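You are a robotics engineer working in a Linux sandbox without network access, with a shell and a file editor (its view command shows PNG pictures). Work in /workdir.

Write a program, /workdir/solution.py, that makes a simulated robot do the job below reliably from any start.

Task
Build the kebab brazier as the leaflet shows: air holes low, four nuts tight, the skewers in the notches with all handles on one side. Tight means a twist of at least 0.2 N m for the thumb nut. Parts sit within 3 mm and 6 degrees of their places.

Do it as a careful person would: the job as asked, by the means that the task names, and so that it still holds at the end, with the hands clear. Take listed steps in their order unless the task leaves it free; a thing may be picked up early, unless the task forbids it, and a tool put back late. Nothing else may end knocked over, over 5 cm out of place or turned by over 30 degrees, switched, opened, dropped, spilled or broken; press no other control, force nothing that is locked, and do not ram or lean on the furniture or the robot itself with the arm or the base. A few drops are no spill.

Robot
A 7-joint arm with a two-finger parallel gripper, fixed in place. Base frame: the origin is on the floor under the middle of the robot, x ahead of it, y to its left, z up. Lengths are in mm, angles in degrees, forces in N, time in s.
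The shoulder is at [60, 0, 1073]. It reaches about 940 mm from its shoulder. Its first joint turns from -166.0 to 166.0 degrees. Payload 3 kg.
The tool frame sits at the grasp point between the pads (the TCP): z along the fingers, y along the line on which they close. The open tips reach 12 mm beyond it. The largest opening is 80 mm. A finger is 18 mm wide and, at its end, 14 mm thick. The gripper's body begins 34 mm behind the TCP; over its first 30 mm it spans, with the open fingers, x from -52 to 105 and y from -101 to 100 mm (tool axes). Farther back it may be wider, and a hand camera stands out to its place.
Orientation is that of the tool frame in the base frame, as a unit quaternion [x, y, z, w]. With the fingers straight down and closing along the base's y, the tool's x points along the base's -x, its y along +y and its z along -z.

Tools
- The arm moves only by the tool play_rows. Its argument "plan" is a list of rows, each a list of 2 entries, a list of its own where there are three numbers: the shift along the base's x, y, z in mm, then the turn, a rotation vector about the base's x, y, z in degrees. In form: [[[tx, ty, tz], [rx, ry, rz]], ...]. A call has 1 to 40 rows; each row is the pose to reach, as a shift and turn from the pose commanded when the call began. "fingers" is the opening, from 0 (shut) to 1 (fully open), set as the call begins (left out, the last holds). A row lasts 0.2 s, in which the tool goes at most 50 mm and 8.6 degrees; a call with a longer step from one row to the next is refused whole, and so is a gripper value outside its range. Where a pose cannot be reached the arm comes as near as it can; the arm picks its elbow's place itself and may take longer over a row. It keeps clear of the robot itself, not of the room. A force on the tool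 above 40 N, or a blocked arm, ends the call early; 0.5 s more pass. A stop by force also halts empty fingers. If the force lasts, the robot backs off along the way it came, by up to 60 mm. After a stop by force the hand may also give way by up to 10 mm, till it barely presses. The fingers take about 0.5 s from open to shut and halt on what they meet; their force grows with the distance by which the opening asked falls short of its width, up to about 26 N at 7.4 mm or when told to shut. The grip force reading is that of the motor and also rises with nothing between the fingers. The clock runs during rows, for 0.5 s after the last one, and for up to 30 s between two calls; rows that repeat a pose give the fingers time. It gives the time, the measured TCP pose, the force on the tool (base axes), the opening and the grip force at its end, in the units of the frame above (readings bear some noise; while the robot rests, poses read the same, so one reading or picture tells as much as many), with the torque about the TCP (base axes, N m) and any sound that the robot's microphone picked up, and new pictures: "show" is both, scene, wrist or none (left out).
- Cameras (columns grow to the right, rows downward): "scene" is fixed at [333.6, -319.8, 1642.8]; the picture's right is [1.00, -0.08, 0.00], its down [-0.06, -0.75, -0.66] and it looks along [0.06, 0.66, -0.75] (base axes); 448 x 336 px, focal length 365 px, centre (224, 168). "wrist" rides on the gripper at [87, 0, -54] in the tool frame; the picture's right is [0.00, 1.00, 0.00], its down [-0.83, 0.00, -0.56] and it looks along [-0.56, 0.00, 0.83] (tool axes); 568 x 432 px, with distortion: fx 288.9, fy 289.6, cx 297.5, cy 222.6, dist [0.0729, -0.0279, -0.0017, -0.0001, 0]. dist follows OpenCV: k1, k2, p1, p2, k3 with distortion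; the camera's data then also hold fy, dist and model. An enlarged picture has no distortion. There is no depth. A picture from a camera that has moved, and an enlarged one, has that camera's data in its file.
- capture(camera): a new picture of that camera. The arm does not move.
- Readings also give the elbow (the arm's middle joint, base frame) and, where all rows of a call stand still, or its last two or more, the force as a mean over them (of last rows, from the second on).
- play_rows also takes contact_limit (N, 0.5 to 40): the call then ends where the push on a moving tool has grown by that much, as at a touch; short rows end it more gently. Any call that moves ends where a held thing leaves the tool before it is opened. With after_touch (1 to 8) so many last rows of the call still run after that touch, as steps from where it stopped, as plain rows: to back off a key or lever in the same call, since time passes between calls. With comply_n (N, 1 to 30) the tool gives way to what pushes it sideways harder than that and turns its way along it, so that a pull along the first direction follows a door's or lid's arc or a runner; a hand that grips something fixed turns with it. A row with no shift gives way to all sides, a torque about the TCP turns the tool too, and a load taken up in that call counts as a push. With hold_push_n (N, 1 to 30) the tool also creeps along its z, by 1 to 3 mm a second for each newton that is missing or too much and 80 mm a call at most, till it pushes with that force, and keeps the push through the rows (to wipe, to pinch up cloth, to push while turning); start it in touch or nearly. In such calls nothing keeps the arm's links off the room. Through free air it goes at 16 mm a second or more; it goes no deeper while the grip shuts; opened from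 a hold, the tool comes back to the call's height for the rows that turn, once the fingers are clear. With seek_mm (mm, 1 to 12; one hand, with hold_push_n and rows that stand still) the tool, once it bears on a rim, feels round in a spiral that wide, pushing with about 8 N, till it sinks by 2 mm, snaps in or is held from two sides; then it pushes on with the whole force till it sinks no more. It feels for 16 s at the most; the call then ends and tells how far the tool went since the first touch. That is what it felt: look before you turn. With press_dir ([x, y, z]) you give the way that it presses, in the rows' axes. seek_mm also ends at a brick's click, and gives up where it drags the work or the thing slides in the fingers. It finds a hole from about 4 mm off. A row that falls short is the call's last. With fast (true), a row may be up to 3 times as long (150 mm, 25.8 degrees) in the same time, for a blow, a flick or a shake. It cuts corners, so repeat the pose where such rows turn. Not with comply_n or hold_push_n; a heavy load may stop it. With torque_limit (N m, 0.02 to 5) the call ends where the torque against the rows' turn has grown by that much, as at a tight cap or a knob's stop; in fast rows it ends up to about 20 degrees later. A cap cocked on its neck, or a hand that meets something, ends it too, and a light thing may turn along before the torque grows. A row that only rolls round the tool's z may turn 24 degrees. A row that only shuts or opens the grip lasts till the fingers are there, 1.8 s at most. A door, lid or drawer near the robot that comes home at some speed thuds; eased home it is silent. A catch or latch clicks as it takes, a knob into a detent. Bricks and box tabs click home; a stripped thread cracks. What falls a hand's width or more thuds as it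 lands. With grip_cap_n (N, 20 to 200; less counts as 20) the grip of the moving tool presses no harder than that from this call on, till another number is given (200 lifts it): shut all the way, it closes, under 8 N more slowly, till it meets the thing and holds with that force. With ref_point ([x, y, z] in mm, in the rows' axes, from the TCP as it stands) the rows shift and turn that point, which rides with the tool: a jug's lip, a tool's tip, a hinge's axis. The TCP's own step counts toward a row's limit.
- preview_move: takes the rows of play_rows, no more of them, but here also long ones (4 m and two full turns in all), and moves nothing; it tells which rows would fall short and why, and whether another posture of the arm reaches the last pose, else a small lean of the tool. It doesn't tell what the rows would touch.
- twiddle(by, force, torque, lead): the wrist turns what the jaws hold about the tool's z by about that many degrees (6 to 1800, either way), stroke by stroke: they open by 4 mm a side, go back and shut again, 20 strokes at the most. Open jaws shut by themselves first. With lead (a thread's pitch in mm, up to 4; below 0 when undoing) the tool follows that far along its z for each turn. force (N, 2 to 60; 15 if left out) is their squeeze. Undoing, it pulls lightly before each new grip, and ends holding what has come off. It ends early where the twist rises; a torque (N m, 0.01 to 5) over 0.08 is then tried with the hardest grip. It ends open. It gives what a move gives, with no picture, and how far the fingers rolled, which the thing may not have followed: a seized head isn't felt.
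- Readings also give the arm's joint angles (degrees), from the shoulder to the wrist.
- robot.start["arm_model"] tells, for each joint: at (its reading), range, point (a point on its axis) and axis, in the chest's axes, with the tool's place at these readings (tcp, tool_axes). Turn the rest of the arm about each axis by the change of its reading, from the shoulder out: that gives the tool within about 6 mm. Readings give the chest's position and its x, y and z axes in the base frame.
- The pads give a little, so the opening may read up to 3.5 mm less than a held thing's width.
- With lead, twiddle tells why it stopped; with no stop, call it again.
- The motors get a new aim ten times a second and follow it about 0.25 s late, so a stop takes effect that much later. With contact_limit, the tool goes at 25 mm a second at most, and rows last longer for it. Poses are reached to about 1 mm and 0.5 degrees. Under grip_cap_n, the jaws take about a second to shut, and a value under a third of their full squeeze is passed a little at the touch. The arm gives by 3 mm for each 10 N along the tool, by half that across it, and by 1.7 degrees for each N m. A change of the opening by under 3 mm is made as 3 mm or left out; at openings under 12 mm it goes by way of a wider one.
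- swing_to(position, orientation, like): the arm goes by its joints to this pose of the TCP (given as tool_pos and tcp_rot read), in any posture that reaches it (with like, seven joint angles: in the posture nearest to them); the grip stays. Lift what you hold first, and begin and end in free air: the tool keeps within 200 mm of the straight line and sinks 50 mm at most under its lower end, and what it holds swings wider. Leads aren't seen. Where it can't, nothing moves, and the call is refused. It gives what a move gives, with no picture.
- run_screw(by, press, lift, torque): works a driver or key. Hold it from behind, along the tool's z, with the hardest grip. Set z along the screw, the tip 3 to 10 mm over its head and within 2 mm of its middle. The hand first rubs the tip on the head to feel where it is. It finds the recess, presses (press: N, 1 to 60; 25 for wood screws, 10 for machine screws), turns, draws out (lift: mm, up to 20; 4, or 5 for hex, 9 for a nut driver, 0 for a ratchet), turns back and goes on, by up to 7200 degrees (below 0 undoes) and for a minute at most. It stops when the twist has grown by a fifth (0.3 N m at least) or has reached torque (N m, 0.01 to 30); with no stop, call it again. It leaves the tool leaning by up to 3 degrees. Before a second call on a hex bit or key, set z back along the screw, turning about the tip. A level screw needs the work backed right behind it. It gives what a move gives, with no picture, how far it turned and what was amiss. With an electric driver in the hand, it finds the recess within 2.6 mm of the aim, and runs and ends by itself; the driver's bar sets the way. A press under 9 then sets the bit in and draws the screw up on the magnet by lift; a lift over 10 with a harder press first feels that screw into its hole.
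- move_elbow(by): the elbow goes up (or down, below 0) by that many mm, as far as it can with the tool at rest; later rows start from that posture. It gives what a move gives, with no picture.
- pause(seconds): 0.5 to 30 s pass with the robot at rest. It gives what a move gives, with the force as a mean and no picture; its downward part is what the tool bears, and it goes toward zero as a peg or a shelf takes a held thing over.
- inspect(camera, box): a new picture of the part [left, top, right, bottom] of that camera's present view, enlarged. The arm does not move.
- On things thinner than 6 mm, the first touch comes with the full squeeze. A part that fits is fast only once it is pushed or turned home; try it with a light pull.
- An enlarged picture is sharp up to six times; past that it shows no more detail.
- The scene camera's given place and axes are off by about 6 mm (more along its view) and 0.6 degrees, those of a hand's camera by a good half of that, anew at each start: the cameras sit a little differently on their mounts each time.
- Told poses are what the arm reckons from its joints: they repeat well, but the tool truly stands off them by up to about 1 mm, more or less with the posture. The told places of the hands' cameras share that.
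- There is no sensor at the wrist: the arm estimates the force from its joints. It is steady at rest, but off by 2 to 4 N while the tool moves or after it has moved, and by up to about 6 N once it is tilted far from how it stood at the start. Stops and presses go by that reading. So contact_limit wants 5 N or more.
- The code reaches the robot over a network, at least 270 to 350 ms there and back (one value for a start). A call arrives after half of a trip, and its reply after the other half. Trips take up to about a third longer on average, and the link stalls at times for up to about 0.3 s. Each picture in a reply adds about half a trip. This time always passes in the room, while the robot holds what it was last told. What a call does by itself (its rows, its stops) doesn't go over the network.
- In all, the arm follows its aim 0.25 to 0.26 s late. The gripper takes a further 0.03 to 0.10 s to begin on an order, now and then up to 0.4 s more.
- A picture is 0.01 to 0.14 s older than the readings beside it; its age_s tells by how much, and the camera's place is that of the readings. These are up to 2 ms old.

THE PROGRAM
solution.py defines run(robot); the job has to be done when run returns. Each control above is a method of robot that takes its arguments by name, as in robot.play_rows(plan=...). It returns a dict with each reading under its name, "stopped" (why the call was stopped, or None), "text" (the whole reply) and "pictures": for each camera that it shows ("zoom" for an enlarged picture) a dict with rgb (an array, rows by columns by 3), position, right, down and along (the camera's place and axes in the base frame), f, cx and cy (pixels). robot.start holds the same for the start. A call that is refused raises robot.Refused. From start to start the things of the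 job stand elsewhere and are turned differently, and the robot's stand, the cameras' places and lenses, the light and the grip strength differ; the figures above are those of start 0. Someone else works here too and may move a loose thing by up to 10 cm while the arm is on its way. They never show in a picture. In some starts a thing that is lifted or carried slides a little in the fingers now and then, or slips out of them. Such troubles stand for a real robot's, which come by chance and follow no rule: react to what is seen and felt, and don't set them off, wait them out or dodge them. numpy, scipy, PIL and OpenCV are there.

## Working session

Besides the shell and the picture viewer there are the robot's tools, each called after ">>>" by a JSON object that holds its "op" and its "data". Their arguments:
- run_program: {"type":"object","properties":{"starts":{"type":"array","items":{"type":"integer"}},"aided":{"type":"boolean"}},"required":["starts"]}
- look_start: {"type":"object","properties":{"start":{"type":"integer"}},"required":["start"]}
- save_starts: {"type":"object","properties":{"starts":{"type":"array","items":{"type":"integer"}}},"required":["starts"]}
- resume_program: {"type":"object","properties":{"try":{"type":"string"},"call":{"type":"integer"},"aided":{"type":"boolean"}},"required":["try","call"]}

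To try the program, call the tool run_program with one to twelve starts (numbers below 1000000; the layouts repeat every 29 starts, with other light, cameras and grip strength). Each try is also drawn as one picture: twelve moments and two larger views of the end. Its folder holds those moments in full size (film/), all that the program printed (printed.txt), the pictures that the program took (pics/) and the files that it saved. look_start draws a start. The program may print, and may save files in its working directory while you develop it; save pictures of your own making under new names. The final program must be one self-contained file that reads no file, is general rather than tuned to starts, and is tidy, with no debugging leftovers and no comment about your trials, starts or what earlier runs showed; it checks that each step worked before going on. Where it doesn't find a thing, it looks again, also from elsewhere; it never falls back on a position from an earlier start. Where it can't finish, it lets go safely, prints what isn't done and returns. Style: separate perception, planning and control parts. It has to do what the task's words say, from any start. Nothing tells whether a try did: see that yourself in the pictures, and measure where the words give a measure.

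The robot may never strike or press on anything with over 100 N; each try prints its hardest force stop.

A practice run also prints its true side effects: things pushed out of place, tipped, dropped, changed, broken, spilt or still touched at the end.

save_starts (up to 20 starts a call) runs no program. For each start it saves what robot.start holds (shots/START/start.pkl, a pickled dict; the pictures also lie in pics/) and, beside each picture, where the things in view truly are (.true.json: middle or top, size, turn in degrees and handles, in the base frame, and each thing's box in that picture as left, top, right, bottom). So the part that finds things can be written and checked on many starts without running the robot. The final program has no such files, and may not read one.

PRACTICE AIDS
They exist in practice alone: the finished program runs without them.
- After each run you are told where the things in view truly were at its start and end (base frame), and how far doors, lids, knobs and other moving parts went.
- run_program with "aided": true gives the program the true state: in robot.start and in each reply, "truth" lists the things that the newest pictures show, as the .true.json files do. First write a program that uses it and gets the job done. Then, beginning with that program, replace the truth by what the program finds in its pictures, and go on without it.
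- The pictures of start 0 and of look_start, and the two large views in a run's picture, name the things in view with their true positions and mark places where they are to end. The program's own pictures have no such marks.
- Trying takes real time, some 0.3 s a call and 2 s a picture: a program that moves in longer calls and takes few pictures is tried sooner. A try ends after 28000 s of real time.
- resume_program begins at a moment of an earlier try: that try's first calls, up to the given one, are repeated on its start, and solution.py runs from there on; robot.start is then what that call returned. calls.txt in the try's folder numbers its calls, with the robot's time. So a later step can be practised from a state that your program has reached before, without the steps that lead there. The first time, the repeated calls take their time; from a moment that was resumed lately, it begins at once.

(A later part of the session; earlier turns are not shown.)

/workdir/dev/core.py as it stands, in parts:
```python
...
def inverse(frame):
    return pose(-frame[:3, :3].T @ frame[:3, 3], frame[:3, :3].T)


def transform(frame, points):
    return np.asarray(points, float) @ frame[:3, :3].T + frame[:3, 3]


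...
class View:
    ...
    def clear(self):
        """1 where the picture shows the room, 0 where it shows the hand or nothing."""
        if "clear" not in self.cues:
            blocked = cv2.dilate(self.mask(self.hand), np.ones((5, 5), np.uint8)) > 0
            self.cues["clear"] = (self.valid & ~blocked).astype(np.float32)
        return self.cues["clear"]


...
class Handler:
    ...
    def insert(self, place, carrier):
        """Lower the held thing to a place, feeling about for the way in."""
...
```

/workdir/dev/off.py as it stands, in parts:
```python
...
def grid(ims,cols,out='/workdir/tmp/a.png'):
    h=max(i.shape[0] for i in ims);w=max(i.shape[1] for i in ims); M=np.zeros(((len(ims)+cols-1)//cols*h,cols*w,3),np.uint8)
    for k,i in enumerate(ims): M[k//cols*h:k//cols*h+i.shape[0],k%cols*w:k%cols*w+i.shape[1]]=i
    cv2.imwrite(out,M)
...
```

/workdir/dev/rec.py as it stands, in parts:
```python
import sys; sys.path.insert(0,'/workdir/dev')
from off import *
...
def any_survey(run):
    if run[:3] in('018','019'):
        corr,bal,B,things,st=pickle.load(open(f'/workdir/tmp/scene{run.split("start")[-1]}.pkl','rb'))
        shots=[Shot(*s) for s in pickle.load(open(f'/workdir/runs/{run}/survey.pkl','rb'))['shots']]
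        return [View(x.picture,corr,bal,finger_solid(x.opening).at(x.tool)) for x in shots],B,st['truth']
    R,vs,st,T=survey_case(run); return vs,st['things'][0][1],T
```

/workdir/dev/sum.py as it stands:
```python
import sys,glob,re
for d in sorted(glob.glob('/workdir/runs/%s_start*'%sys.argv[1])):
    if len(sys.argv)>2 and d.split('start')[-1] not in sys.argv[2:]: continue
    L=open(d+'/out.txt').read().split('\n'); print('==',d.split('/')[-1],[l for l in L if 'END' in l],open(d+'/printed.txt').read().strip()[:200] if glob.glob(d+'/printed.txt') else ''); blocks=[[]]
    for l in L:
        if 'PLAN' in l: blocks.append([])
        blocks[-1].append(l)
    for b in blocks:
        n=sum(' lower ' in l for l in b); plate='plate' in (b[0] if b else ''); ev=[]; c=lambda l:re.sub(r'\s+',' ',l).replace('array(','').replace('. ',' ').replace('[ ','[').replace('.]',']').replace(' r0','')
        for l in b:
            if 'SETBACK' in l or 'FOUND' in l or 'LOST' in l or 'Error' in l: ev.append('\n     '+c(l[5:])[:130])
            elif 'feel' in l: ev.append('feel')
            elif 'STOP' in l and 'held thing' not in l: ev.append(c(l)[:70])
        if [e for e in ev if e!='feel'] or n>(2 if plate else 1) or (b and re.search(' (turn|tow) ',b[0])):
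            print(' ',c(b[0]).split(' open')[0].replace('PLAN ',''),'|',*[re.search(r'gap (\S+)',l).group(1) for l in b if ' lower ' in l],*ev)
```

>>> {"op": "run_program", "data": {"starts": [62,64,67,68,70,71,72,73,74,75,76,77], "aided": true}}

```text
start 62: the program ran to its end; ended at 868 s after 471 calls; force stops 0; side effects: manghal post2 on the floor; picture: runs/039_start62/film.png
truly, at the start (base frame, mm): corner post middle [493.0, 163.0, 771.0], turned -16.0 degrees; corner post middle [317.0, 389.0, 771.0], turned 57.0 degrees; corner post middle [406.0, 327.0, 771.0], turned 2.0 degrees; corner post middle [545.0, 532.0, 771.0], turned -85.0 degrees; long plate middle [352.0, 668.0, 775.0], turned -60.0 degrees; short plate middle [284.0, 702.0, 775.0], turned -60.0 degrees; notched rail middle [110.0, 457.0, 749.0], turned 134.0 degrees; long plate middle [389.0, 688.0, 775.0], turned -60.0 degrees; short plate middle [348.0, 591.0, 775.0], turned -60.0 degrees; notched rail middle [158.0, 497.0, 749.0], turned -53.0 degrees; coal grate middle [205.0, 578.0, 766.0], turned 136.0 degrees; short skewer middle [682.0, 280.0, 764.0], turned -30.0 degrees; short skewer middle [720.0, 258.0, 764.0], turned -30.0 degrees; short skewer middle [812.0, 58.0, 746.0], turned -47.0 degrees; short skewer middle [733.0, 145.0, 760.0], turned -47.0 degrees; short skewer middle [834.0, 191.0, 764.0], turned -30.0 degrees
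truly, at the end (base frame, mm): corner post middle [402.0, 423.0, 789.0], turned 135.0 degrees; corner post middle [643.0, 338.0, 789.0], turned -45.0 degrees; corner post middle [479.0, 500.0, 789.0], turned -135.0 degrees; long plate middle [352.0, 668.0, 775.0], turned -60.0 degrees; short plate middle [284.0, 702.0, 775.0], turned -60.0 degrees; notched rail middle [110.0, 457.0, 749.0], turned 134.0 degrees; long plate middle [389.0, 688.0, 775.0], turned -60.0 degrees; short plate middle [348.0, 591.0, 775.0], turned -60.0 degrees; notched rail middle [158.0, 497.0, 749.0], turned -53.0 degrees; coal grate middle [205.0, 578.0, 766.0], turned 136.0 degrees; short skewer middle [587.0, 54.0, 746.0], turned 67.0 degrees; short skewer middle [720.0, 258.0, 764.0], turned -30.0 degrees; short skewer middle [812.0, 58.0, 746.0], turned -47.0 degrees; short skewer middle [733.0, 145.0, 760.0], turned -47.0 degrees; short skewer middle [834.0, 191.0, 764.0], turned -30.0 degrees; thumb nut middle [346.0, 453.0, 753.0], turned 58.0 degrees
Not done: no post can be taken.
1 post(s) not in place
2 long plate(s) not in place
2 short plate(s) not in place
1 grate(s) not in place
2 rail(s) not in place
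4 nut(s) not in place
5 skewer(s) not in place

start 64: the program ran to its end; ended at 899 s after 512 calls; force stops 0; side effects: none; picture: runs/039_start64/film.png
truly, at the start (base frame, mm): corner post middle [582.0, 588.0, 771.0], turned 54.0 degrees; corner post middle [222.0, 389.0, 771.0], turned -36.0 degrees; corner post middle [642.0, 504.0, 771.0], turned -119.0 degrees; corner post middle [672.0, 453.0, 771.0], turned 128.0 degrees; long plate middle [414.0, 648.0, 775.0], turned -45.0 degrees; short plate middle [339.0, 664.0, 775.0], turned -45.0 degrees; notched rail middle [216.0, 449.0, 749.0], turned -45.0 degrees; long plate middle [444.0, 677.0, 775.0], turned -45.0 degrees; short plate middle [429.0, 573.0, 775.0], turned -45.0 degrees; notched rail middle [296.0, 432.0, 749.0], turned -47.0 degrees; coal grate middle [314.0, 550.0, 766.0], turned 130.0 degrees; short skewer middle [723.0, 198.0, 764.0], turned -42.0 degrees; short skewer middle [697.0, 241.0, 746.0], turned -40.0 degrees; short skewer middle [789.0, 140.0, 764.0], turned -42.0 degrees; short skewer middle [821.0, 110.0, 764.0], turned -42.0 degrees; short skewer middle [872.0, 12.0, 746.0], turned 144.0 degrees
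truly, at the end (base frame, mm): corner post middle [550.0, 501.0, 789.0], turned -136.0 degrees; corner post middle [472.0, 424.0, 789.0], turned 45.0 degrees; corner post middle [713.0, 338.0, 789.0], turned 45.0 degrees; corner post middle [635.0, 260.0, 789.0], turned -135.0 degrees; long plate middle [554.0, 342.0, 788.0], turned -45.0 degrees; short plate middle [512.0, 463.0, 788.0], turned -135.0 degrees; notched rail middle [554.0, 342.0, 829.0], turned -45.0 degrees; long plate middle [631.0, 420.0, 788.0], turned -45.0 degrees; short plate middle [675.0, 300.0, 788.0], turned -135.0 degrees; notched rail middle [632.0, 420.0, 829.0], turned -45.0 degrees; coal grate middle [593.0, 381.0, 784.0], turned 135.0 degrees; short skewer middle [523.0, 419.0, 829.0], turned -45.0 degrees; short skewer middle [604.0, 338.0, 829.0], turned -45.0 degrees; short skewer middle [550.0, 392.0, 829.0], turned -45.0 degrees; short skewer middle [576.0, 365.0, 829.0], turned -45.0 degrees; short skewer middle [630.0, 310.0, 829.0], turned -45.0 degrees

start 67: the program did not end by itself; ended at 61 s after 39 calls; force stops 0; side effects: none; picture: runs/039_start67/film.png
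truly, at the start (base frame, mm): corner post middle [453.0, 311.0, 771.0], turned 141.0 degrees; corner post middle [604.0, 196.0, 771.0], turned -16.0 degrees; corner post middle [194.0, 417.0, 771.0], turned 29.0 degrees; corner post middle [454.0, 238.0, 771.0], turned 54.0 degrees; long plate middle [419.0, 681.0, 775.0], turned -37.0 degrees; short plate middle [342.0, 686.0, 775.0], turned -37.0 degrees; notched rail middle [220.0, 454.0, 749.0], turned -46.0 degrees; long plate middle [444.0, 715.0, 775.0], turned -37.0 degrees; short plate middle [445.0, 609.0, 775.0], turned -37.0 degrees; notched rail middle [243.0, 527.0, 749.0], turned -38.0 degrees; coal grate middle [321.0, 583.0, 766.0], turned -47.0 degrees; short skewer middle [739.0, 236.0, 764.0], turned -44.0 degrees; short skewer middle [770.0, 206.0, 764.0], turned -44.0 degrees; short skewer middle [802.0, 175.0, 764.0], turned -44.0 degrees; short skewer middle [834.0, 144.0, 764.0], turned -44.0 degrees; short skewer middle [909.0, 83.0, 746.0], turned 139.0 degrees
truly, at the end (base frame, mm): corner post middle [453.0, 311.0, 771.0], turned 141.0 degrees; corner post middle [604.0, 196.0, 771.0], turned -16.0 degrees; corner post middle [194.0, 417.0, 771.0], turned 29.0 degrees; corner post middle [454.0, 238.0, 771.0], turned 54.0 degrees; long plate middle [419.0, 681.0, 775.0], turned -37.0 degrees; short plate middle [342.0, 686.0, 775.0], turned -37.0 degrees; notched rail middle [220.0, 454.0, 749.0], turned -46.0 degrees; long plate middle [444.0, 715.0, 775.0], turned -37.0 degrees; short plate middle [445.0, 609.0, 775.0], turned -37.0 degrees; notched rail middle [243.0, 527.0, 749.0], turned -38.0 degrees; coal grate middle [321.0, 583.0, 766.0], turned -47.0 degrees; short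 skewer middle [739.0, 236.0, 764.0], turned -44.0 degrees; short skewer middle [770.0, 206.0, 764.0], turned -44.0 degrees; short skewer middle [802.0, 175.0, 764.0], turned -44.0 degrees; short skewer middle [834.0, 144.0, 764.0], turned -44.0 degrees; short skewer middle [909.0, 83.0, 746.0], turned 139.0 degrees

start 68: the program ran to its end; ended at 961 s after 561 calls; force stops 0; side effects: none; picture: runs/039_start68/film.png
truly, at the start (base frame, mm): corner post middle [457.0, 560.0, 771.0], turned 115.0 degrees; corner post middle [656.0, 512.0, 771.0], turned -118.0 degrees; corner post middle [502.0, 288.0, 771.0], turned -165.0 degrees; corner post middle [680.0, 473.0, 771.0], turned 61.0 degrees; long plate middle [386.0, 709.0, 775.0], turned -50.0 degrees; short plate middle [313.0, 731.0, 775.0], turned -50.0 degrees; notched rail middle [273.0, 383.0, 749.0], turned 139.0 degrees; long plate middle [418.0, 736.0, 775.0], turned -50.0 degrees; short plate middle [395.0, 633.0, 775.0], turned -50.0 degrees; notched rail middle [227.0, 510.0, 749.0], turned -45.0 degrees; coal grate middle [285.0, 559.0, 766.0], turned -49.0 degrees; short skewer middle [850.0, 217.0, 766.0], turned 144.0 degrees; short skewer middle [740.0, 224.0, 764.0], turned -41.0 degrees; short skewer middle [792.0, 13.0, 746.0], turned 131.0 degrees; short skewer middle [639.0, 260.0, 746.0], turned -49.0 degrees; short skewer middle [840.0, 138.0, 764.0], turned -41.0 degrees
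truly, at the end (base frame, mm): corner post middle [513.0, 536.0, 789.0], turned -45.0 degrees; corner post middle [436.0, 458.0, 789.0], turned 135.0 degrees; corner post middle [600.0, 296.0, 789.0], turned -135.0 degrees; corner post middle [677.0, 374.0, 789.0], turned -44.0 degrees; long plate middle [517.0, 376.0, 788.0], turned -44.0 degrees; short plate middle [475.0, 498.0, 788.0], turned -135.0 degrees; notched rail middle [596.0, 455.0, 829.0], turned 135.0 degrees; long plate middle [596.0, 455.0, 788.0], turned -45.0 degrees; short plate middle [639.0, 336.0, 788.0], turned -134.0 degrees; notched rail middle [518.0, 377.0, 829.0], turned -45.0 degrees; coal grate middle [557.0, 416.0, 784.0], turned -45.0 degrees; short skewer middle [568.0, 374.0, 829.0], turned -45.0 degrees; short skewer middle [485.0, 452.0, 829.0], turned -45.0 degrees; short skewer middle [594.0, 346.0, 829.0], turned -45.0 degrees; short skewer middle [512.0, 426.0, 829.0], turned -45.0 degrees; short skewer middle [540.0, 400.0, 829.0], turned -45.0 degrees

start 70: the program ran to its end; ended at 1034 s after 521 calls; force stops 0; side effects: none; picture: runs/039_start70/film.png
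truly, at the start (base frame, mm): corner post middle [449.0, 347.0, 771.0], turned -144.0 degrees; corner post middle [598.0, 647.0, 771.0], turned -10.0 degrees; corner post middle [481.0, 388.0, 771.0], turned 21.0 degrees; corner post middle [355.0, 519.0, 771.0], turned 173.0 degrees; long plate middle [396.0, 726.0, 775.0], turned -55.0 degrees; short plate middle [326.0, 755.0, 775.0], turned -55.0 degrees; notched rail middle [182.0, 549.0, 749.0], turned -40.0 degrees; long plate middle [431.0, 750.0, 775.0], turned -55.0 degrees; short plate middle [398.0, 650.0, 775.0], turned -55.0 degrees; notched rail middle [217.0, 592.0, 749.0], turned -45.0 degrees; coal grate middle [265.0, 656.0, 766.0], turned -41.0 degrees; short skewer middle [728.0, 389.0, 764.0], turned -58.0 degrees; short skewer middle [752.0, 352.0, 764.0], turned -58.0 degrees; short skewer middle [775.0, 314.0, 764.0], turned -58.0 degrees; short skewer middle [838.0, 157.0, 746.0], turned 62.0 degrees; short skewer middle [626.0, 141.0, 746.0], turned 41.0 degrees
truly, at the end (base frame, mm): corner post middle [600.0, 366.0, 789.0], turned 135.0 degrees; corner post middle [515.0, 607.0, 789.0], turned 45.0 degrees; corner post middle [678.0, 445.0, 789.0], turned -45.0 degrees; corner post middle [437.0, 529.0, 789.0], turned -45.0 degrees; long plate middle [519.0, 447.0, 788.0], turned -45.0 degrees; short plate middle [476.0, 568.0, 788.0], turned 45.0 degrees; notched rail middle [519.0, 448.0, 829.0], turned -45.0 degrees; long plate middle [597.0, 525.0, 788.0], turned -45.0 degrees; short plate middle [639.0, 405.0, 788.0], turned -135.0 degrees; notched rail middle [596.0, 526.0, 829.0], turned -45.0 degrees; coal grate middle [558.0, 487.0, 784.0], turned -45.0 degrees;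 short skewer middle [540.0, 470.0, 829.0], turned -45.0 degrees; short skewer middle [567.0, 443.0, 829.0], turned -45.0 degrees; short skewer middle [486.0, 523.0, 829.0], turned -45.0 degrees; short skewer middle [594.0, 415.0, 829.0], turned -45.0 degrees; short skewer middle [515.0, 498.0, 829.0], turned -45.0 degrees

start 71: the program ran to its end; ended at 1315 s after 600 calls; force stops 0; side effects: none; picture: runs/039_start71/film.png
truly, at the start (base frame, mm): corner post middle [347.0, 424.0, 771.0], turned -71.0 degrees; corner post middle [522.0, 368.0, 771.0], turned 55.0 degrees; corner post middle [410.0, 486.0, 771.0], turned -42.0 degrees; corner post middle [356.0, 521.0, 771.0], turned 4.0 degrees; long plate middle [409.0, 716.0, 775.0], turned -45.0 degrees; short plate middle [334.0, 732.0, 775.0], turned -45.0 degrees; notched rail middle [139.0, 574.0, 749.0], turned -44.0 degrees; long plate middle [439.0, 745.0, 775.0], turned -45.0 degrees; short plate middle [424.0, 641.0, 775.0], turned -45.0 degrees; notched rail middle [186.0, 630.0, 749.0], turned -48.0 degrees; coal grate middle [280.0, 650.0, 766.0], turned -44.0 degrees; short skewer middle [701.0, 362.0, 764.0], turned -47.0 degrees; short skewer middle [891.0, 146.0, 746.0], turned -50.0 degrees; short skewer middle [761.0, 298.0, 764.0], turned -47.0 degrees; short skewer middle [791.0, 265.0, 764.0], turned -47.0 degrees; short skewer middle [829.0, 156.0, 746.0], turned 134.0 degrees
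truly, at the end (base frame, mm): corner post middle [436.0, 529.0, 789.0], turned -135.0 degrees; corner post middle [676.0, 444.0, 789.0], turned 46.0 degrees; corner post middle [600.0, 366.0, 789.0], turned 45.0 degrees; corner post middle [514.0, 607.0, 789.0], turned -46.0 degrees; long plate middle [518.0, 447.0, 788.0], turned -45.0 degrees; short plate middle [475.0, 568.0, 788.0], turned -135.0 degrees; notched rail middle [517.0, 448.0, 829.0], turned -45.0 degrees; long plate middle [596.0, 526.0, 788.0], turned -45.0 degrees; short plate middle [639.0, 405.0, 788.0], turned -135.0 degrees; notched rail middle [596.0, 525.0, 829.0], turned -45.0 degrees; coal grate middle [558.0, 486.0, 784.0], turned -45.0 degrees; short skewer middle [568.0, 444.0, 829.0], turned -45.0 degrees; short skewer middle [541.0, 471.0, 829.0], turned -45.0 degrees; short skewer middle [488.0, 525.0, 829.0], turned -45.0 degrees; short skewer middle [515.0, 497.0, 829.0], turned -45.0 degrees; short skewer middle [593.0, 415.0, 829.0], turned -45.0 degrees

start 72: the program ran to its end; ended at 1175 s after 612 calls; force stops 0; side effects: none; picture: runs/039_start72/film.png
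truly, at the start (base frame, mm): corner post middle [569.0, 2.0, 771.0], turned 26.0 degrees; corner post middle [591.0, -135.0, 771.0], turned -32.0 degrees; corner post middle [801.0, 142.0, 771.0], turned -15.0 degrees; corner post middle [628.0, -212.0, 771.0], turned 132.0 degrees; long plate middle [808.0, 305.0, 775.0], turned -113.0 degrees; short plate middle [794.0, 380.0, 775.0], turned -113.0 degrees; notched rail middle [502.0, 296.0, 749.0], turned -93.0 degrees; long plate middle [847.0, 288.0, 775.0], turned -113.0 degrees; short plate middle [745.0, 262.0, 775.0], turned -113.0 degrees; notched rail middle [556.0, 198.0, 749.0], turned -94.0 degrees; coal grate middle [649.0, 287.0, 766.0], turned -93.0 degrees; short skewer middle [692.0, -426.0, 765.0], turned -94.0 degrees; short skewer middle [741.0, -291.0, 764.0], turned -92.0 degrees; short skewer middle [740.0, -335.0, 764.0], turned -92.0 degrees; short skewer middle [739.0, -379.0, 764.0], turned -92.0 degrees; short skewer middle [673.0, -525.0, 746.0], turned -109.0 degrees
truly, at the end (base frame, mm): corner post middle [684.0, 65.0, 789.0], turned 90.0 degrees; corner post middle [794.0, -165.0, 789.0], turned -89.0 degrees; corner post middle [793.0, 66.0, 789.0], turned 0.0 degrees; corner post middle [683.0, -165.0, 789.0], turned 178.0 degrees; long plate middle [684.0, -50.0, 788.0], turned -90.0 degrees; short plate middle [739.0, 65.0, 788.0], turned 0.0 degrees; notched rail middle [684.0, -50.0, 829.0], turned -90.0 degrees; long plate middle [794.0, -49.0, 788.0], turned -90.0 degrees; short plate middle [740.0, -166.0, 788.0], turned -179.0 degrees; notched rail middle [794.0, -50.0, 829.0], turned -90.0 degrees; coal grate middle [739.0, -50.0, 784.0], turned -90.0 degrees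; short skewer middle [715.0, -88.0, 829.0], turned -90.0 degrees; short skewer middle [717.0, 26.0, 829.0], turned -90.0 degrees; short skewer middle [715.0, -12.0, 829.0], turned -90.0 degrees; short skewer middle [715.0, -50.0, 829.0], turned -90.0 degrees; short skewer middle [715.0, -126.0, 829.0], turned -90.0 degrees

start 73: the program ran to its end; ended at 708 s after 312 calls; force stops 0; side effects: none; picture: runs/039_start73/film.png
truly, at the start (base frame, mm): corner post middle [666.0, 585.0, 771.0], turned 39.0 degrees; corner post middle [652.0, 539.0, 771.0], turned 25.0 degrees; corner post middle [504.0, 367.0, 771.0], turned 0.0 degrees; corner post middle [495.0, 281.0, 771.0], turned 128.0 degrees; long plate middle [409.0, 735.0, 775.0], turned -22.0 degrees; short plate middle [334.0, 720.0, 775.0], turned -22.0 degrees; notched rail middle [180.0, 546.0, 749.0], turned -37.0 degrees; long plate middle [425.0, 774.0, 775.0], turned -22.0 degrees; short plate middle [452.0, 672.0, 775.0], turned -22.0 degrees; notched rail middle [229.0, 577.0, 749.0], turned -44.0 degrees; coal grate middle [253.0, 663.0, 766.0], turned -44.0 degrees; short skewer middle [678.0, 354.0, 764.0], turned -42.0 degrees; short skewer middle [711.0, 325.0, 764.0], turned -42.0 degrees; short skewer middle [744.0, 296.0, 764.0], turned -42.0 degrees; short skewer middle [777.0, 266.0, 764.0], turned -42.0 degrees; short skewer middle [856.0, 99.0, 746.0], turned -67.0 degrees
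truly, at the end (base frame, mm): corner post middle [437.0, 529.0, 789.0], turned -135.0 degrees; corner post middle [515.0, 607.0, 789.0], turned 45.0 degrees; corner post middle [600.0, 367.0, 789.0], turned 135.0 degrees; long plate middle [518.0, 449.0, 788.0], turned -45.0 degrees; short plate middle [339.0, 679.0, 793.0], turned 87.0 degrees; notched rail middle [180.0, 546.0, 749.0], turned -37.0 degrees; long plate middle [595.0, 526.0, 788.0], turned 135.0 degrees; short plate middle [433.0, 639.0, 775.0], turned -24.0 degrees; notched rail middle [229.0, 577.0, 749.0], turned -44.0 degrees; coal grate middle [242.0, 647.0, 766.0], turned -43.0 degrees; short skewer middle [678.0, 354.0, 764.0], turned -42.0 degrees; short skewer middle [711.0, 325.0, 764.0], turned -42.0 degrees; thumb nut middle [396.0, 466.0, 753.0], turned 48.0 degrees; thumb nut middle [410.0, 355.0, 753.0], turned 57.0 degrees; thumb nut middle [423.0, 423.0, 753.0], turned -102.0 degrees; thumb nut middle [542.0, 246.0, 753.0], turned 155.0 degrees
Not done: the hand did not get round the short plate.
2 short plate(s) not in place
1 grate(s) not in place
2 rail(s) not in place
4 nut(s) not in place
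5 skewer(s) not in place

start 74: the program ran to its end; ended at 1202 s after 637 calls; force stops 0; side effects: none; picture: runs/039_start74/film.png
truly, at the start (base frame, mm): corner post middle [404.0, 297.0, 771.0], turned 173.0 degrees; corner post middle [488.0, 159.0, 771.0], turned -101.0 degrees; corner post middle [401.0, 229.0, 771.0], turned 47.0 degrees; corner post middle [613.0, 455.0, 771.0], turned -12.0 degrees; long plate middle [314.0, 709.0, 775.0], turned -36.0 degrees; short plate middle [237.0, 712.0, 775.0], turned -36.0 degrees; notched rail middle [102.0, 484.0, 749.0], turned -50.0 degrees; long plate middle [338.0, 743.0, 775.0], turned -36.0 degrees; short plate middle [341.0, 637.0, 775.0], turned -36.0 degrees; notched rail middle [167.0, 516.0, 749.0], turned -52.0 degrees; coal grate middle [215.0, 608.0, 766.0], turned -50.0 degrees; short skewer middle [630.0, 268.0, 764.0], turned -47.0 degrees; short skewer middle [660.0, 236.0, 764.0], turned -47.0 degrees; short skewer middle [690.0, 204.0, 764.0], turned -47.0 degrees; short skewer middle [722.0, 128.0, 768.0], turned -52.0 degrees; short skewer middle [814.0, 51.0, 746.0], turned -70.0 degrees
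truly, at the end (base frame, mm): corner post middle [607.0, 374.0, 789.0], turned 135.0 degrees; corner post middle [529.0, 295.0, 789.0], turned 45.0 degrees; corner post middle [366.0, 459.0, 789.0], turned 135.0 degrees; corner post middle [444.0, 537.0, 789.0], turned -45.0 degrees; long plate middle [448.0, 377.0, 788.0], turned -45.0 degrees; short plate middle [406.0, 498.0, 788.0], turned -135.0 degrees; notched rail middle [449.0, 377.0, 829.0], turned -45.0 degrees; long plate middle [526.0, 454.0, 788.0], turned -45.0 degrees; short plate middle [570.0, 334.0, 788.0], turned -135.0 degrees; notched rail middle [526.0, 455.0, 829.0], turned -45.0 degrees; coal grate middle [487.0, 415.0, 784.0], turned -45.0 degrees; short skewer middle [497.0, 372.0, 829.0], turned -45.0 degrees; short skewer middle [417.0, 454.0, 829.0], turned -45.0 degrees; short skewer middle [444.0, 427.0, 829.0], turned -45.0 degrees; short skewer middle [471.0, 400.0, 829.0], turned -45.0 degrees; short skewer middle [524.0, 346.0, 829.0], turned -45.0 degrees

start 75: the program ran to its end; ended at 1002 s after 565 calls; force stops 0; side effects: none; picture: runs/039_start75/film.png
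truly, at the start (base frame, mm): corner post middle [300.0, 469.0, 771.0], turned -167.0 degrees; corner post middle [435.0, 189.0, 771.0], turned 70.0 degrees; corner post middle [223.0, 511.0, 771.0], turned 11.0 degrees; corner post middle [381.0, 326.0, 771.0], turned -178.0 degrees; long plate middle [379.0, 695.0, 775.0], turned -45.0 degrees; short plate middle [304.0, 710.0, 775.0], turned -45.0 degrees; notched rail middle [121.0, 532.0, 749.0], turned -47.0 degrees; long plate middle [408.0, 724.0, 775.0], turned -45.0 degrees; short plate middle [394.0, 620.0, 775.0], turned -45.0 degrees; notched rail middle [100.0, 638.0, 749.0], turned -51.0 degrees; coal grate middle [236.0, 649.0, 766.0], turned -50.0 degrees; short skewer middle [720.0, 301.0, 764.0], turned -52.0 degrees; short skewer middle [747.0, 266.0, 764.0], turned -52.0 degrees; short skewer middle [573.0, 78.0, 746.0], turned -148.0 degrees; short skewer middle [801.0, 197.0, 764.0], turned -52.0 degrees; short skewer middle [828.0, 162.0, 764.0], turned -52.0 degrees
truly, at the end (base frame, mm): corner post middle [479.0, 569.0, 789.0], turned 44.0 degrees; corner post middle [563.0, 329.0, 789.0], turned 135.0 degrees; corner post middle [400.0, 492.0, 789.0], turned -45.0 degrees; corner post middle [641.0, 406.0, 789.0], turned 136.0 degrees; long plate middle [482.0, 410.0, 788.0], turned -45.0 degrees; short plate middle [440.0, 531.0, 788.0], turned 45.0 degrees; notched rail middle [561.0, 488.0, 829.0], turned -45.0 degrees; long plate middle [560.0, 487.0, 788.0], turned -45.0 degrees; short plate middle [602.0, 368.0, 788.0], turned -135.0 degrees; notched rail middle [483.0, 410.0, 829.0], turned -45.0 degrees; coal grate middle [522.0, 449.0, 784.0], turned -45.0 degrees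; short skewer middle [557.0, 378.0, 829.0], turned -45.0 degrees; short skewer middle [450.0, 486.0, 829.0], turned -45.0 degrees; short skewer middle [532.0, 406.0, 829.0], turned -45.0 degrees; short skewer middle [478.0, 460.0, 829.0], turned -46.0 degrees; short skewer middle [505.0, 433.0, 829.0], turned -45.0 degrees

start 76: the program ran to its end; ended at 526 s after 245 calls; force stops 0; side effects: none; picture: runs/039_start76/film.png
truly, at the start (base frame, mm): corner post middle [475.0, 769.0, 771.0], turned 8.0 degrees; corner post middle [620.0, 626.0, 771.0], turned 62.0 degrees; corner post middle [421.0, 583.0, 771.0], turned -104.0 degrees; corner post middle [505.0, 266.0, 771.0], turned 51.0 degrees; long plate middle [361.0, 746.0, 775.0], turned -45.0 degrees; short plate middle [286.0, 762.0, 775.0], turned -45.0 degrees; notched rail middle [168.0, 545.0, 749.0], turned -46.0 degrees; long plate middle [391.0, 775.0, 775.0], turned -45.0 degrees; short plate middle [376.0, 671.0, 775.0], turned -45.0 degrees; notched rail middle [214.0, 608.0, 749.0], turned -45.0 degrees; coal grate middle [275.0, 648.0, 766.0], turned -44.0 degrees; short skewer middle [706.0, 373.0, 764.0], turned -56.0 degrees; short skewer middle [730.0, 337.0, 764.0], turned -56.0 degrees; short skewer middle [755.0, 300.0, 764.0], turned -56.0 degrees; short skewer middle [780.0, 264.0, 764.0], turned -56.0 degrees; short skewer middle [803.0, 130.0, 746.0], turned -86.0 degrees
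truly, at the end (base frame, mm): corner post middle [514.0, 607.0, 789.0], turned -45.0 degrees; corner post middle [678.0, 445.0, 789.0], turned 135.0 degrees; corner post middle [437.0, 529.0, 789.0], turned 45.0 degrees; corner post middle [600.0, 367.0, 789.0], turned 45.0 degrees; long plate middle [519.0, 448.0, 788.0], turned -45.0 degrees; short plate middle [280.0, 757.0, 775.0], turned -46.0 degrees; notched rail middle [168.0, 545.0, 749.0], turned -46.0 degrees; long plate middle [388.0, 770.0, 775.0], turned -46.0 degrees; short plate middle [370.0, 665.0, 775.0], turned -45.0 degrees; notched rail middle [214.0, 608.0, 749.0], turned -45.0 degrees; coal grate middle [275.0, 648.0, 766.0], turned -44.0 degrees; short skewer middle [236.0, 530.0, 746.0], turned 45.0 degrees; short skewer middle [730.0, 337.0, 764.0], turned -56.0 degrees; short skewer middle [755.0, 300.0, 764.0], turned -56.0 degrees; short skewer middle [780.0, 264.0, 764.0], turned -56.0 degrees; short skewer middle [803.0, 130.0, 746.0], turned -86.0 degrees
Not done: no long plate can be taken.
1 long plate(s) not in place
2 short plate(s) not in place
1 grate(s) not in place
2 rail(s) not in place
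4 nut(s) not in place
5 skewer(s) not in place

start 77: the program ran to its end; ended at 1365 s after 698 calls; force stops 0; side effects: manghal nut2 on the floor; picture: runs/039_start77/film.png
truly, at the start (base frame, mm): corner post middle [402.0, 411.0, 771.0], turned -27.0 degrees; corner post middle [456.0, 288.0, 771.0], turned 173.0 degrees; corner post middle [781.0, 355.0, 771.0], turned -75.0 degrees; corner post middle [471.0, 349.0, 771.0], turned -28.0 degrees; long plate middle [420.0, 666.0, 775.0], turned -58.0 degrees; short plate middle [350.0, 698.0, 775.0], turned -58.0 degrees; notched rail middle [175.0, 487.0, 749.0], turned -44.0 degrees; long plate middle [455.0, 689.0, 775.0], turned -58.0 degrees; short plate middle [418.0, 590.0, 775.0], turned -58.0 degrees; notched rail middle [250.0, 485.0, 749.0], turned -41.0 degrees; coal grate middle [298.0, 575.0, 766.0], turned -53.0 degrees; short skewer middle [733.0, 221.0, 764.0], turned -45.0 degrees; short skewer middle [764.0, 190.0, 764.0], turned -45.0 degrees; short skewer middle [837.0, 184.0, 764.0], turned 135.0 degrees; short skewer middle [826.0, 128.0, 764.0], turned -45.0 degrees; short skewer middle [850.0, 25.0, 746.0], turned -50.0 degrees
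truly, at the end (base frame, mm): corner post middle [550.0, 501.0, 789.0], turned -136.0 degrees; corner post middle [713.0, 338.0, 789.0], turned -134.0 degrees; corner post middle [472.0, 423.0, 789.0], turned 135.0 degrees; corner post middle [636.0, 260.0, 789.0], turned -46.0 degrees; long plate middle [554.0, 342.0, 788.0], turned -45.0 degrees; short plate middle [512.0, 463.0, 788.0], turned -135.0 degrees; notched rail middle [554.0, 341.0, 829.0], turned -45.0 degrees; long plate middle [631.0, 420.0, 788.0], turned -45.0 degrees; short plate middle [675.0, 298.0, 788.0], turned -135.0 degrees; notched rail middle [631.0, 420.0, 829.0], turned -45.0 degrees; coal grate middle [592.0, 380.0, 784.0], turned -45.0 degrees; short skewer middle [733.0, 221.0, 764.0], turned -45.0 degrees; short skewer middle [764.0, 190.0, 764.0], turned -45.0 degrees; short skewer middle [837.0, 184.0, 764.0], turned 135.0 degrees; short skewer middle [826.0, 128.0, 764.0], turned -45.0 degrees; short skewer middle [850.0, 25.0, 746.0], turned -50.0 degrees
Not done: no nut can be taken.
1 nut(s) not in place
5 skewer(s) not in place
```

```bash
cd /workdir; tail -5 runs/039_start67/out.txt; cat runs/039_start67/printed.txt | tail; tail -3 runs/039_start67/calls.txt; sed -i "s/elif 'STOP' in l and 'held thing' not in l:/elif 'STOP' in l and 'held thing' not in l and 'it sank' not in l:/; s/n>(2 if plate else 1)/n>(2 if plate else 3 if b and 'rail' in b[0] else 1)/; s/open(d+'\/printed.txt').read().strip()\[:200\]/open(d+'\/printed.txt').read().strip().split('\\\\n')[0][:200]/" dev/sum.py; python3 dev/sum.py 039 62 64 68 70 71 72 74 75 | cut -c1-200
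```

```text
37 58.8 s swing_to
38 60.2 s pause
39 60.5 s capture
== 039_start62 [' 867 END cpu 72'] Not done: no post can be taken.
   163 #77 seat post [-91 123 0] -> [-115 55 18] w22 x0 p13>p13 t0 cost 5 | 
     SETBACK #88 the post slipped out [[-109., 82., 168])] 
      FOUND post [-141 94 11] tilt 90 None ERR [0.2 -0.7 0.3] yaw -7.9 tilt 90/90
   204 #101 seat post [-150 -142 -0] -> [-115 -55 18] w22 x0 p13>p13 t0 cost 5 | 
     SETBACK #111 the post slipped out [[-150., -143., 167])] 
      FOUND post [-161 -187 11] tilt 90 None ERR [1 -0 0.3] yaw 30.3 tilt 90/90
   244 #124 turn post [-171 105 11] -> [254 -97 11] w22 x-8 p10>p10 t90 cost 70 | -0.1 
      FOUND post [254 -129 11] tilt 90 None ERR [0.5 -0.4 0.3] yaw 17.1 tilt 90/90 
      FOUND nut [267 -232 13] tilt 0 None ERR [200.3 -425.6 0.4] yaw -3.6 tilt 0/0
   306 #155 park post [-181 -211 11] -> [314 -205 -0] w22 x-10 p-10>p80 t0 cost 28 | 
     SETBACK #166 the post slipped out [[-9., -158., 122])] 
      LOST ['post'] [([493.0, 163.0, 771.0], 0), ([520.0, 734.0, 11.0], 90), ([643.0, 338.0, 789.0], 0), ([610.0, 110.0, 751.0], 90)]
   501 #257 seat post [136 -176 -0] -> [-115 -55 18] w22 x0 p-13>p-13 t0 cost 5 | 80.1 feel 
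     SETBACK #278 no post can be taken [[-8., -160., 122])] 
      LOST ['post'] [([402.0, 423.0, 789.0], 0), ([520.0, 734.0, 11.0], 90), ([643.0, 338.0, 789.0], 0), ([479.0, 500.0, 789.0], 180)] 
     SETBACK #327 no post can be taken [[-8., -160., 122])] 
      LOST ['post'] [([402.0, 423.0, 789.0], 0), ([520.0, 734.0, 11.0], 90), ([643.0, 338.0, 789.0], 0), ([479.0, 500.0, 789.0], 180)] 
     SETBACK #375 no post can be taken [[-8., -160., 122])] 
      LOST ['post'] [([402.0, 423.0, 789.0], 0), ([520.0, 734.0, 11.0], 90), ([643.0, 338.0, 789.0], 0), ([479.0, 500.0, 789.0], 180)] 
     SETBACK #423 no post can be taken [[-8., -160., 122])] 
      LOST ['post'] [([402.0, 423.0, 789.0], 0), ([520.0, 734.0, 11.0], 90), ([643.0, 338.0, 789.0], 0), ([479.0, 500.0, 789.0], 180)] 
     SETBACK #471 no post can be taken [[-8., -160., 122])]
== 039_start64 [' 898 END cpu 76'] 
   364 #185 seat short plate [-379 20 5] -> [-115 0 18] w3 x0 p0>p0 t0 cost 1 | 4.9 11.0 2.6
   810 #459 seat skewer [458 -64 6] -> [76 -24 89] w5 x5 p-15>p-13 t0 cost 27 | 0.2 
     SETBACK #480 the skewer lies off its place []
== 039_start68 [' 960 END cpu 58'] 
   733 #421 seat skewer [348 65 25] -> [38 -24 89] w5 x45 p3>p-6 t0 cost 18 | -0.3 
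     SETBACK #440 the skewer lies off its place []
== 039_start70 ['1033 END cpu 67'] 
== 039_start71 ['1314 END cpu 80'] 
   292 #141 seat long plate [-266 99 5] -> [-0 55 18] w3 x36 p-6 r4>p-6 t0 cost 14 | -2.7 1.1 53.7 46.6 3.7 -2.0 2.4 -0.3
   524 #253 seat rail [-363 -161 0] -> [-0 55 80] w6 x0 p0>p0 t0 cost 2 | 13.3 14.6 17.5 16.6 16.1 19.2 -0.2 feel feel feel feel feel feel feel feel feel feel feel feel 
     SETBACK #315 the rail does not go in [[0., 0., 50]), [-363., -161., 9])] 
      FOUND rail [-339 -162 9] tilt 0 None ERR [-8.8 9.1 -0.9] yaw 0.1 tilt 0/0
   815 #341 seat rail [-339 -162 -0] -> [-0 55 80] w6 x0 p6>p6 t0 cost 3 | 10.2 19.9 19.5 -0.4 -0.3 feel feel feel feel
== 039_start72 ['1174 END cpu 77'] 
== 039_start74 ['1201 END cpu 66'] 
   59 #39 seat post [61 117 0] -> [-115 55 18] w22 x0 p13>p13 t0 cost 5 | 
     SETBACK #48 the post slipped out [[62., 117., 53])] 
      FOUND post [63 118 31] tilt 0 None ERR [0.4 -0.1 0.7] yaw -0.2 tilt 0/0
   229 #122 seat post [182 -180 -0] -> [115 -55 18] w22 x0 p-13>p-13 t0 cost 5 | 
     SETBACK #131 the post slipped out [[182., -181., 53])] 
      FOUND post [181 -179 31] tilt 0 None ERR [0.3 0.3 0.7] yaw 0.7 tilt 0/0
   275 #145 seat post [181 -179 -0] -> [115 -55 18] w22 x0 p13>p13 t0 cost 5 | 
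     SETBACK #154 the post slipped out [[180., -179., 53])] 
      FOUND post [183 -180 31] tilt 0 None ERR [0.6 -0.6 0.7] yaw 0.2 tilt 0/0
   319 #168 seat post [183 -180 -0] -> [115 -55 18] w22 x0 p6>p6 t0 cost 5 | 
     SETBACK #177 the post slipped out [[183., -181., 53])] 
      FOUND post [183 -182 31] tilt 0 None ERR [0.3 -0.2 0.7] yaw 0.1 tilt 0/0
   818 #419 seat nut [314 -217 -0] -> [115 -55 86] w26 x0 p0>p0 t0 cost 0 | 
     SETBACK #424 the nut is not where it was [[315., -217., 13])] 
      FOUND nut [228 -175 13] tilt 0 None 
== 039_start75 ['1001 END cpu 69'] 
   596 #307 seat nut [-78 -195 0] -> [-115 55 86] w26 x0 p0>p0 t0 cost 0 | 
     SETBACK #312 the nut is not where it was [[-78., -195., 13])] 
      FOUND nut [11 -222 13] tilt 0 None 
```

```bash
cd /workdir && python3 dev/sum.py 039 73 76 77 | cut -c1-190 | grep -v "LOST\|no nut can" | head -60; grep -h -B12 -A14 "slipped out" runs/0{29,37,39}*/out.txt | grep "PLAN\|slipped\|FOUND\|LOST" | grep -B1 -A1 "slipped" | sed 's/array//; s/ERR.*//; s/  */ /g' | grep -v "^--" | grep -A1 "slipped.* 1[0-9][0-9]\.\]" | grep -v "^--"| cut -c1-110; dmesg 2>/dev/null | tail -3
```

```text
== 039_start73 [' 708 END cpu 113'] Not done: the hand did not get round the short plate.
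   258 #125 tow long plate [-279 67 5] -> [-264 31 5] w3 x0 p0 r5>p0 r5 t4 cost 34 |
   378 #181 seat short plate [-188 21 5] -> [115 -0 18] w3 x0 p0>p0 t0 cost 1 | 
     SETBACK #188 the hand did not get round the short plate [[-189., 22., 35])] 
      FOUND short plate [-213 14 35] tilt 3 rack ERR [-16.6 23 0.1] yaw -0.2 tilt 3/7 
      FOUND grate [-337 -110 26] tilt 0 None ERR [-1.1 1.2 -0.4] yaw 0.4 tilt 0/0 
      FOUND short plate [-306 -29 33] tilt 171 rack ERR [3.6 6.4 -2.1] yaw -0.4 tilt 171/0
   422 #202 seat short plate [-214 15 5] -> [115 0 18] w3 x0 p-5 r2>p-6 t0 cost 1 | 
     SETBACK #209 the hand did not get round the short plate [[-221., 9., 35])] 
      FOUND short plate [-214 12 35] tilt 7 rack ERR [-19.1 22.5 -0.1] yaw 0.5 tilt 7/7
   492 #223 seat short plate [-217 15 5] -> [115 0 18] w3 x0 p-11 r6>p-13 t0 cost 4 | 
     SETBACK #230 the hand did not get round the short plate [[-223., 7., 35])] 
      FOUND short plate [-232 -160 33] tilt 30 None ERR [-36.4 -138.9 -1.6] yaw -21.3 tilt 30/0
   546 #245 turn short plate [-302 -32 62] -> [-313 -29 53] w3 x0 p-42 r8>p45 t90 cost 51 | 15.4 2.3 
      FOUND short plate [-290 -18 53] tilt 90 rack ERR [-0.7 1.1 0.1] yaw 69.4 tilt 90/90 
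      FOUND short plate [-362 -162 19] tilt 30 None ERR [-152.7 -50.6 -33.8] yaw 46.5 tilt 30/90
   637 #282 turn short plate [-319 -28 53] -> [-270 -12 5] w3 x24 p58>p-32 t0 cost 16 | 
     SETBACK #289 the hand did not get round the short plate [[-290., -19., 53])] 
      FOUND short plate [-290 -18 53] tilt 90 rack ERR [-0.7 1.1 0.1] yaw 69.4 tilt 90/90
   691 #304 turn short plate [-318 -28 53] -> [-270 -12 5] w3 x0 p45>p-45 t0 cost 21 | 
     SETBACK #311 the hand did not get round the short plate [[-291., -19., 53])]
== 039_start76 [' 525 END cpu 106'] Not done: no long plate can be taken.
   121 #57 tow long plate [-322 44 5] -> [-322 34 5] w3 x0 p-13>p-13 t0 cost 30 |
   372 #173 seat long plate [-321 77 5] -> [-0 55 18] w3 x27 p-6 r4>p-6 t0 cost 11 | 
     SETBACK #182 the long plate slipped out [[-322., 76., 58])] 
      FOUND long plate [-320 83 35] tilt 0 None ERR [1.3 1.2 -0.9] yaw 0.4 tilt 0/5 
     SETBACK #197 no long plate can be taken [[-320., 83., 35])] 
      FOUND long plate [-319 83 35] tilt 0 None ERR [1.4 1.2 -0.9] yaw 0.4 tilt 0/5 
     SETBACK #209 no long plate can be taken [[-319., 83., 35])] 
      FOUND long plate [-319 83 35] tilt 0 None ERR [1.5 1.2 -0.9] yaw 0.4 tilt 0/5 
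     SETBACK #221 no long plate can be taken [[-319., 83., 35])] 
      FOUND long plate [-319 83 35] tilt 0 None ERR [1.4 1.2 -0.9] yaw 0.4 tilt 0/5 
     SETBACK #233 no long plate can be taken [[-319., 83., 35])] 
      FOUND long plate [-319 83 35] tilt 0 None ERR [1.6 1.2 -0.9] yaw 0.4 tilt 0/5 
     SETBACK #245 no long plate can be taken [[-319., 83., 35])]
   148 #78 seat post [-31 -162 0] -> [-115 55 18] w22 x0 p-13>p-13 t0 cost 5 | 
     SETBACK #89 the post slipped out [[-56., -67., 176])] 
      FOUND post [-66 -129 11] tilt 90 None ERR [-0.6 -0 -0.3] yaw 12.0 tilt 90/90
   421 #205 seat long plate [-314 120 5] -> [0 55 18] w3 x27 p0>p0 t0 cost 0 | -2.4 34.0 -0.9
   474 #228 seat short plate [-271 24 5] -> [115 0 18] w3 x0 p0>p0 t0 cost 1 | -2.3 -2.4 4.9 -0.0
   797 #400 seat nut [-15 -214 -0] -> [-115 -55 86] w26 x0 p0>p0 t0 cost 0 | 
     SETBACK #410 the nut slipped out [[-14., -214., 103])] 
      FOUND nut [-30 -200 12] tilt 73 None 
   838 #424 park nut [-21 -208 9] -> [-191 -171 -0] w26 x-5 p-28>p45 t0 cost 25 | 
     SETBACK #435 the nut slipped out [[-184., -220., 117])] 
  1006 #505 tighten nut [-115 -55 93] -> [-115 -55 93] w26 x0 p0>p0 t0 cost 0 | 
 213 SETBACK #108 the post slipped out [([-159., -111., 165.])]
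 236 FOUND post [-158. -110. 31.] tilt 0 None 
 373 SETBACK #188 the short plate slipped out [([-189., 15., 161.])]
 398 FOUND short plate [-199. 44. 22.] tilt 92 None 
1254 SETBACK #441 the nut slipped out [([ 320., -156., 149.])]
1273 FOUND nut [ 336. -167. 13.] tilt 0 None 
 98 SETBACK #50 the post slipped out [([-113., 49., 168.])]
 122 FOUND post [-101. 2. 31.] tilt 89 None 
 181 SETBACK #88 the post slipped out [([-109., 82., 168.])]
 204 FOUND post [-141. 94. 11.] tilt 90 None 
 222 SETBACK #111 the post slipped out [([-150., -143., 167.])]
 244 FOUND post [-161. -187. 11.] tilt 90 None 
 335 SETBACK #166 the post slipped out [([ -9., -158., 122.])]
 358 LOST ['post'] [([493.0, 163.0, 771.0], 0), ([520.0, 734.0, 11.0], 90), ([643.0, 338.0, 789.0], 0), ([610.
 172 SETBACK #89 the post slipped out [([-56., -67., 176.])]
 194 FOUND post [ -66. -129. 11.] tilt 90 None 
 815 SETBACK #410 the nut slipped out [([ -14., -214., 103.])]
 838 FOUND nut [ -30. -200. 12.] tilt 73 None 
 868 SETBACK #435 the nut slipped out [([-184., -220., 117.])]
 894 LOST ['nut'] []
```

```bash
cd /workdir && cat > tmp/t1.py <<'E'
import sys; sys.path.insert(0,'/workdir/dev')
from rec import *
ims=[]
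for run in sys.argv[1:]:
    vs,B,T=any_survey(run); k=0.5; W,H=800,500
    plane=B@np.array([[1/k,0,-W/2/k],[0,-1/k,H/2/k+0],[0,0,0],[0,0,1]])
    st=[]
    for v in vs:
        M=v.matrix@inverse(v.pose)[:3]@plane
        w=lambda im:cv2.warpPerspective(im,M,(W,H),flags=cv2.INTER_LINEAR|cv2.WARP_INVERSE_MAP)
        zz=(M[2]@np.stack([*np.meshgrid(np.arange(W),np.arange(H)),np.ones((H,W))]).reshape(3,-1)).reshape(H,W)
        a=w(v.rgb); a[(w(v.clear())<.99)|(zz<1)]=np.nan; st.append(a)
    im=np.nan_to_num(np.nanmedian(st,axis=0)); im=np.clip(im[...,::-1]*150,0,255).astype(np.uint8).copy()
    for y in range(-400,401,100): cv2.putText(im,str(y),(2,int(H/2-y*k)+4),0,.4,(0,255,255)); cv2.line(im,(35,int(H/2-y*k)),(45,int(H/2-y*k)),(0,255,255))
    p=transform(inverse(B),(60,0,740)); cv2.circle(im,(int(W/2+p[0]*k),int(H/2-p[1]*k)),5,(0,0,255),-1); cv2.putText(im,run,(60,20),0,.6,(0,255,255))
    ims.append(im)
grid(ims,2)
E
python3 tmp/t1.py 039_start62 039_start77 039_start76 039_start72 2>&1 | grep -v Warn | tail -3; sed -n '/PLAN #155/,/SETBACK #166/p' runs/039_start62/out.txt | cut -c1-200;  sed -n '160,167p' runs/039_start62/calls.txt; sed -n '/PLAN #424/,/SETBACK #435/p' runs/039_start77/out.txt | cut -c1-200;  sed -n '430,436p' runs/039_start77/calls.txt
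```

```text
  im=np.nan_to_num(np.nanmedian(st,axis=0)); im=np.clip(im[...,::-1]*150,0,255).astype(np.uint8).copy()
 306 PLAN #155 park post [-181. -211.   11.] -> [ 314. -205.   -0.] w22 x-10 p-10 r0>p80 r0 t0 cost 28 open 42.0 35.0
 319   see #158 post 82/93 [-0.  -0.5  0.   0. ] ERR [ 1.  -0.5  0.3] yaw 30.4 tilt 90/90
 321   see #160 post 75/83 [0.  0.4 0.9 0. ] ERR [1.9 0.  0.3] yaw 30.4 tilt 90/90
 327   grasped 21.8
 335   STOP swing_to the held thing left the tool; the commanded pose is now the measured one [399.7 263.8 880.9]
 335   SOUND ['heard: thud']
 335 SETBACK #166 the post slipped out [array([  -9., -158.,  122.])]
160 321.7 s capture
161 323.1 s play_rows
162 325.4 s play_rows
163 327.2 s play_rows
164 328.8 s play_rows
165 330.9 s play_rows
166 334.9 s swing_to
167 336.1 s play_rows
 838 PLAN #424 park nut [ -21. -208.    9.] -> [-191. -171.   -0.] w26 x-5 p-28 r0>p45 r0 t0 cost 25 open 46.0 39.0
 850   see #427 nut 42/50 [ 0.   0.7 -0.   0.1] 
 852   see #429 nut 34/60 [-0.5  0.   1.5 -0.1] 
 859   grasped 24.5
 868   STOP swing_to the held thing left the tool; the commanded pose is now the measured one [306.4 357.1 864.1]
 868   SOUND ['heard: thud']
 868 SETBACK #435 the nut slipped out [array([-184., -220.,  117.])]
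430 854.5 s play_rows
431 856.9 s play_rows
432 858.9 s play_rows
433 860.7 s play_rows
434 862.9 s play_rows
435 868.2 s swing_to
436 869.9 s play_rows
```

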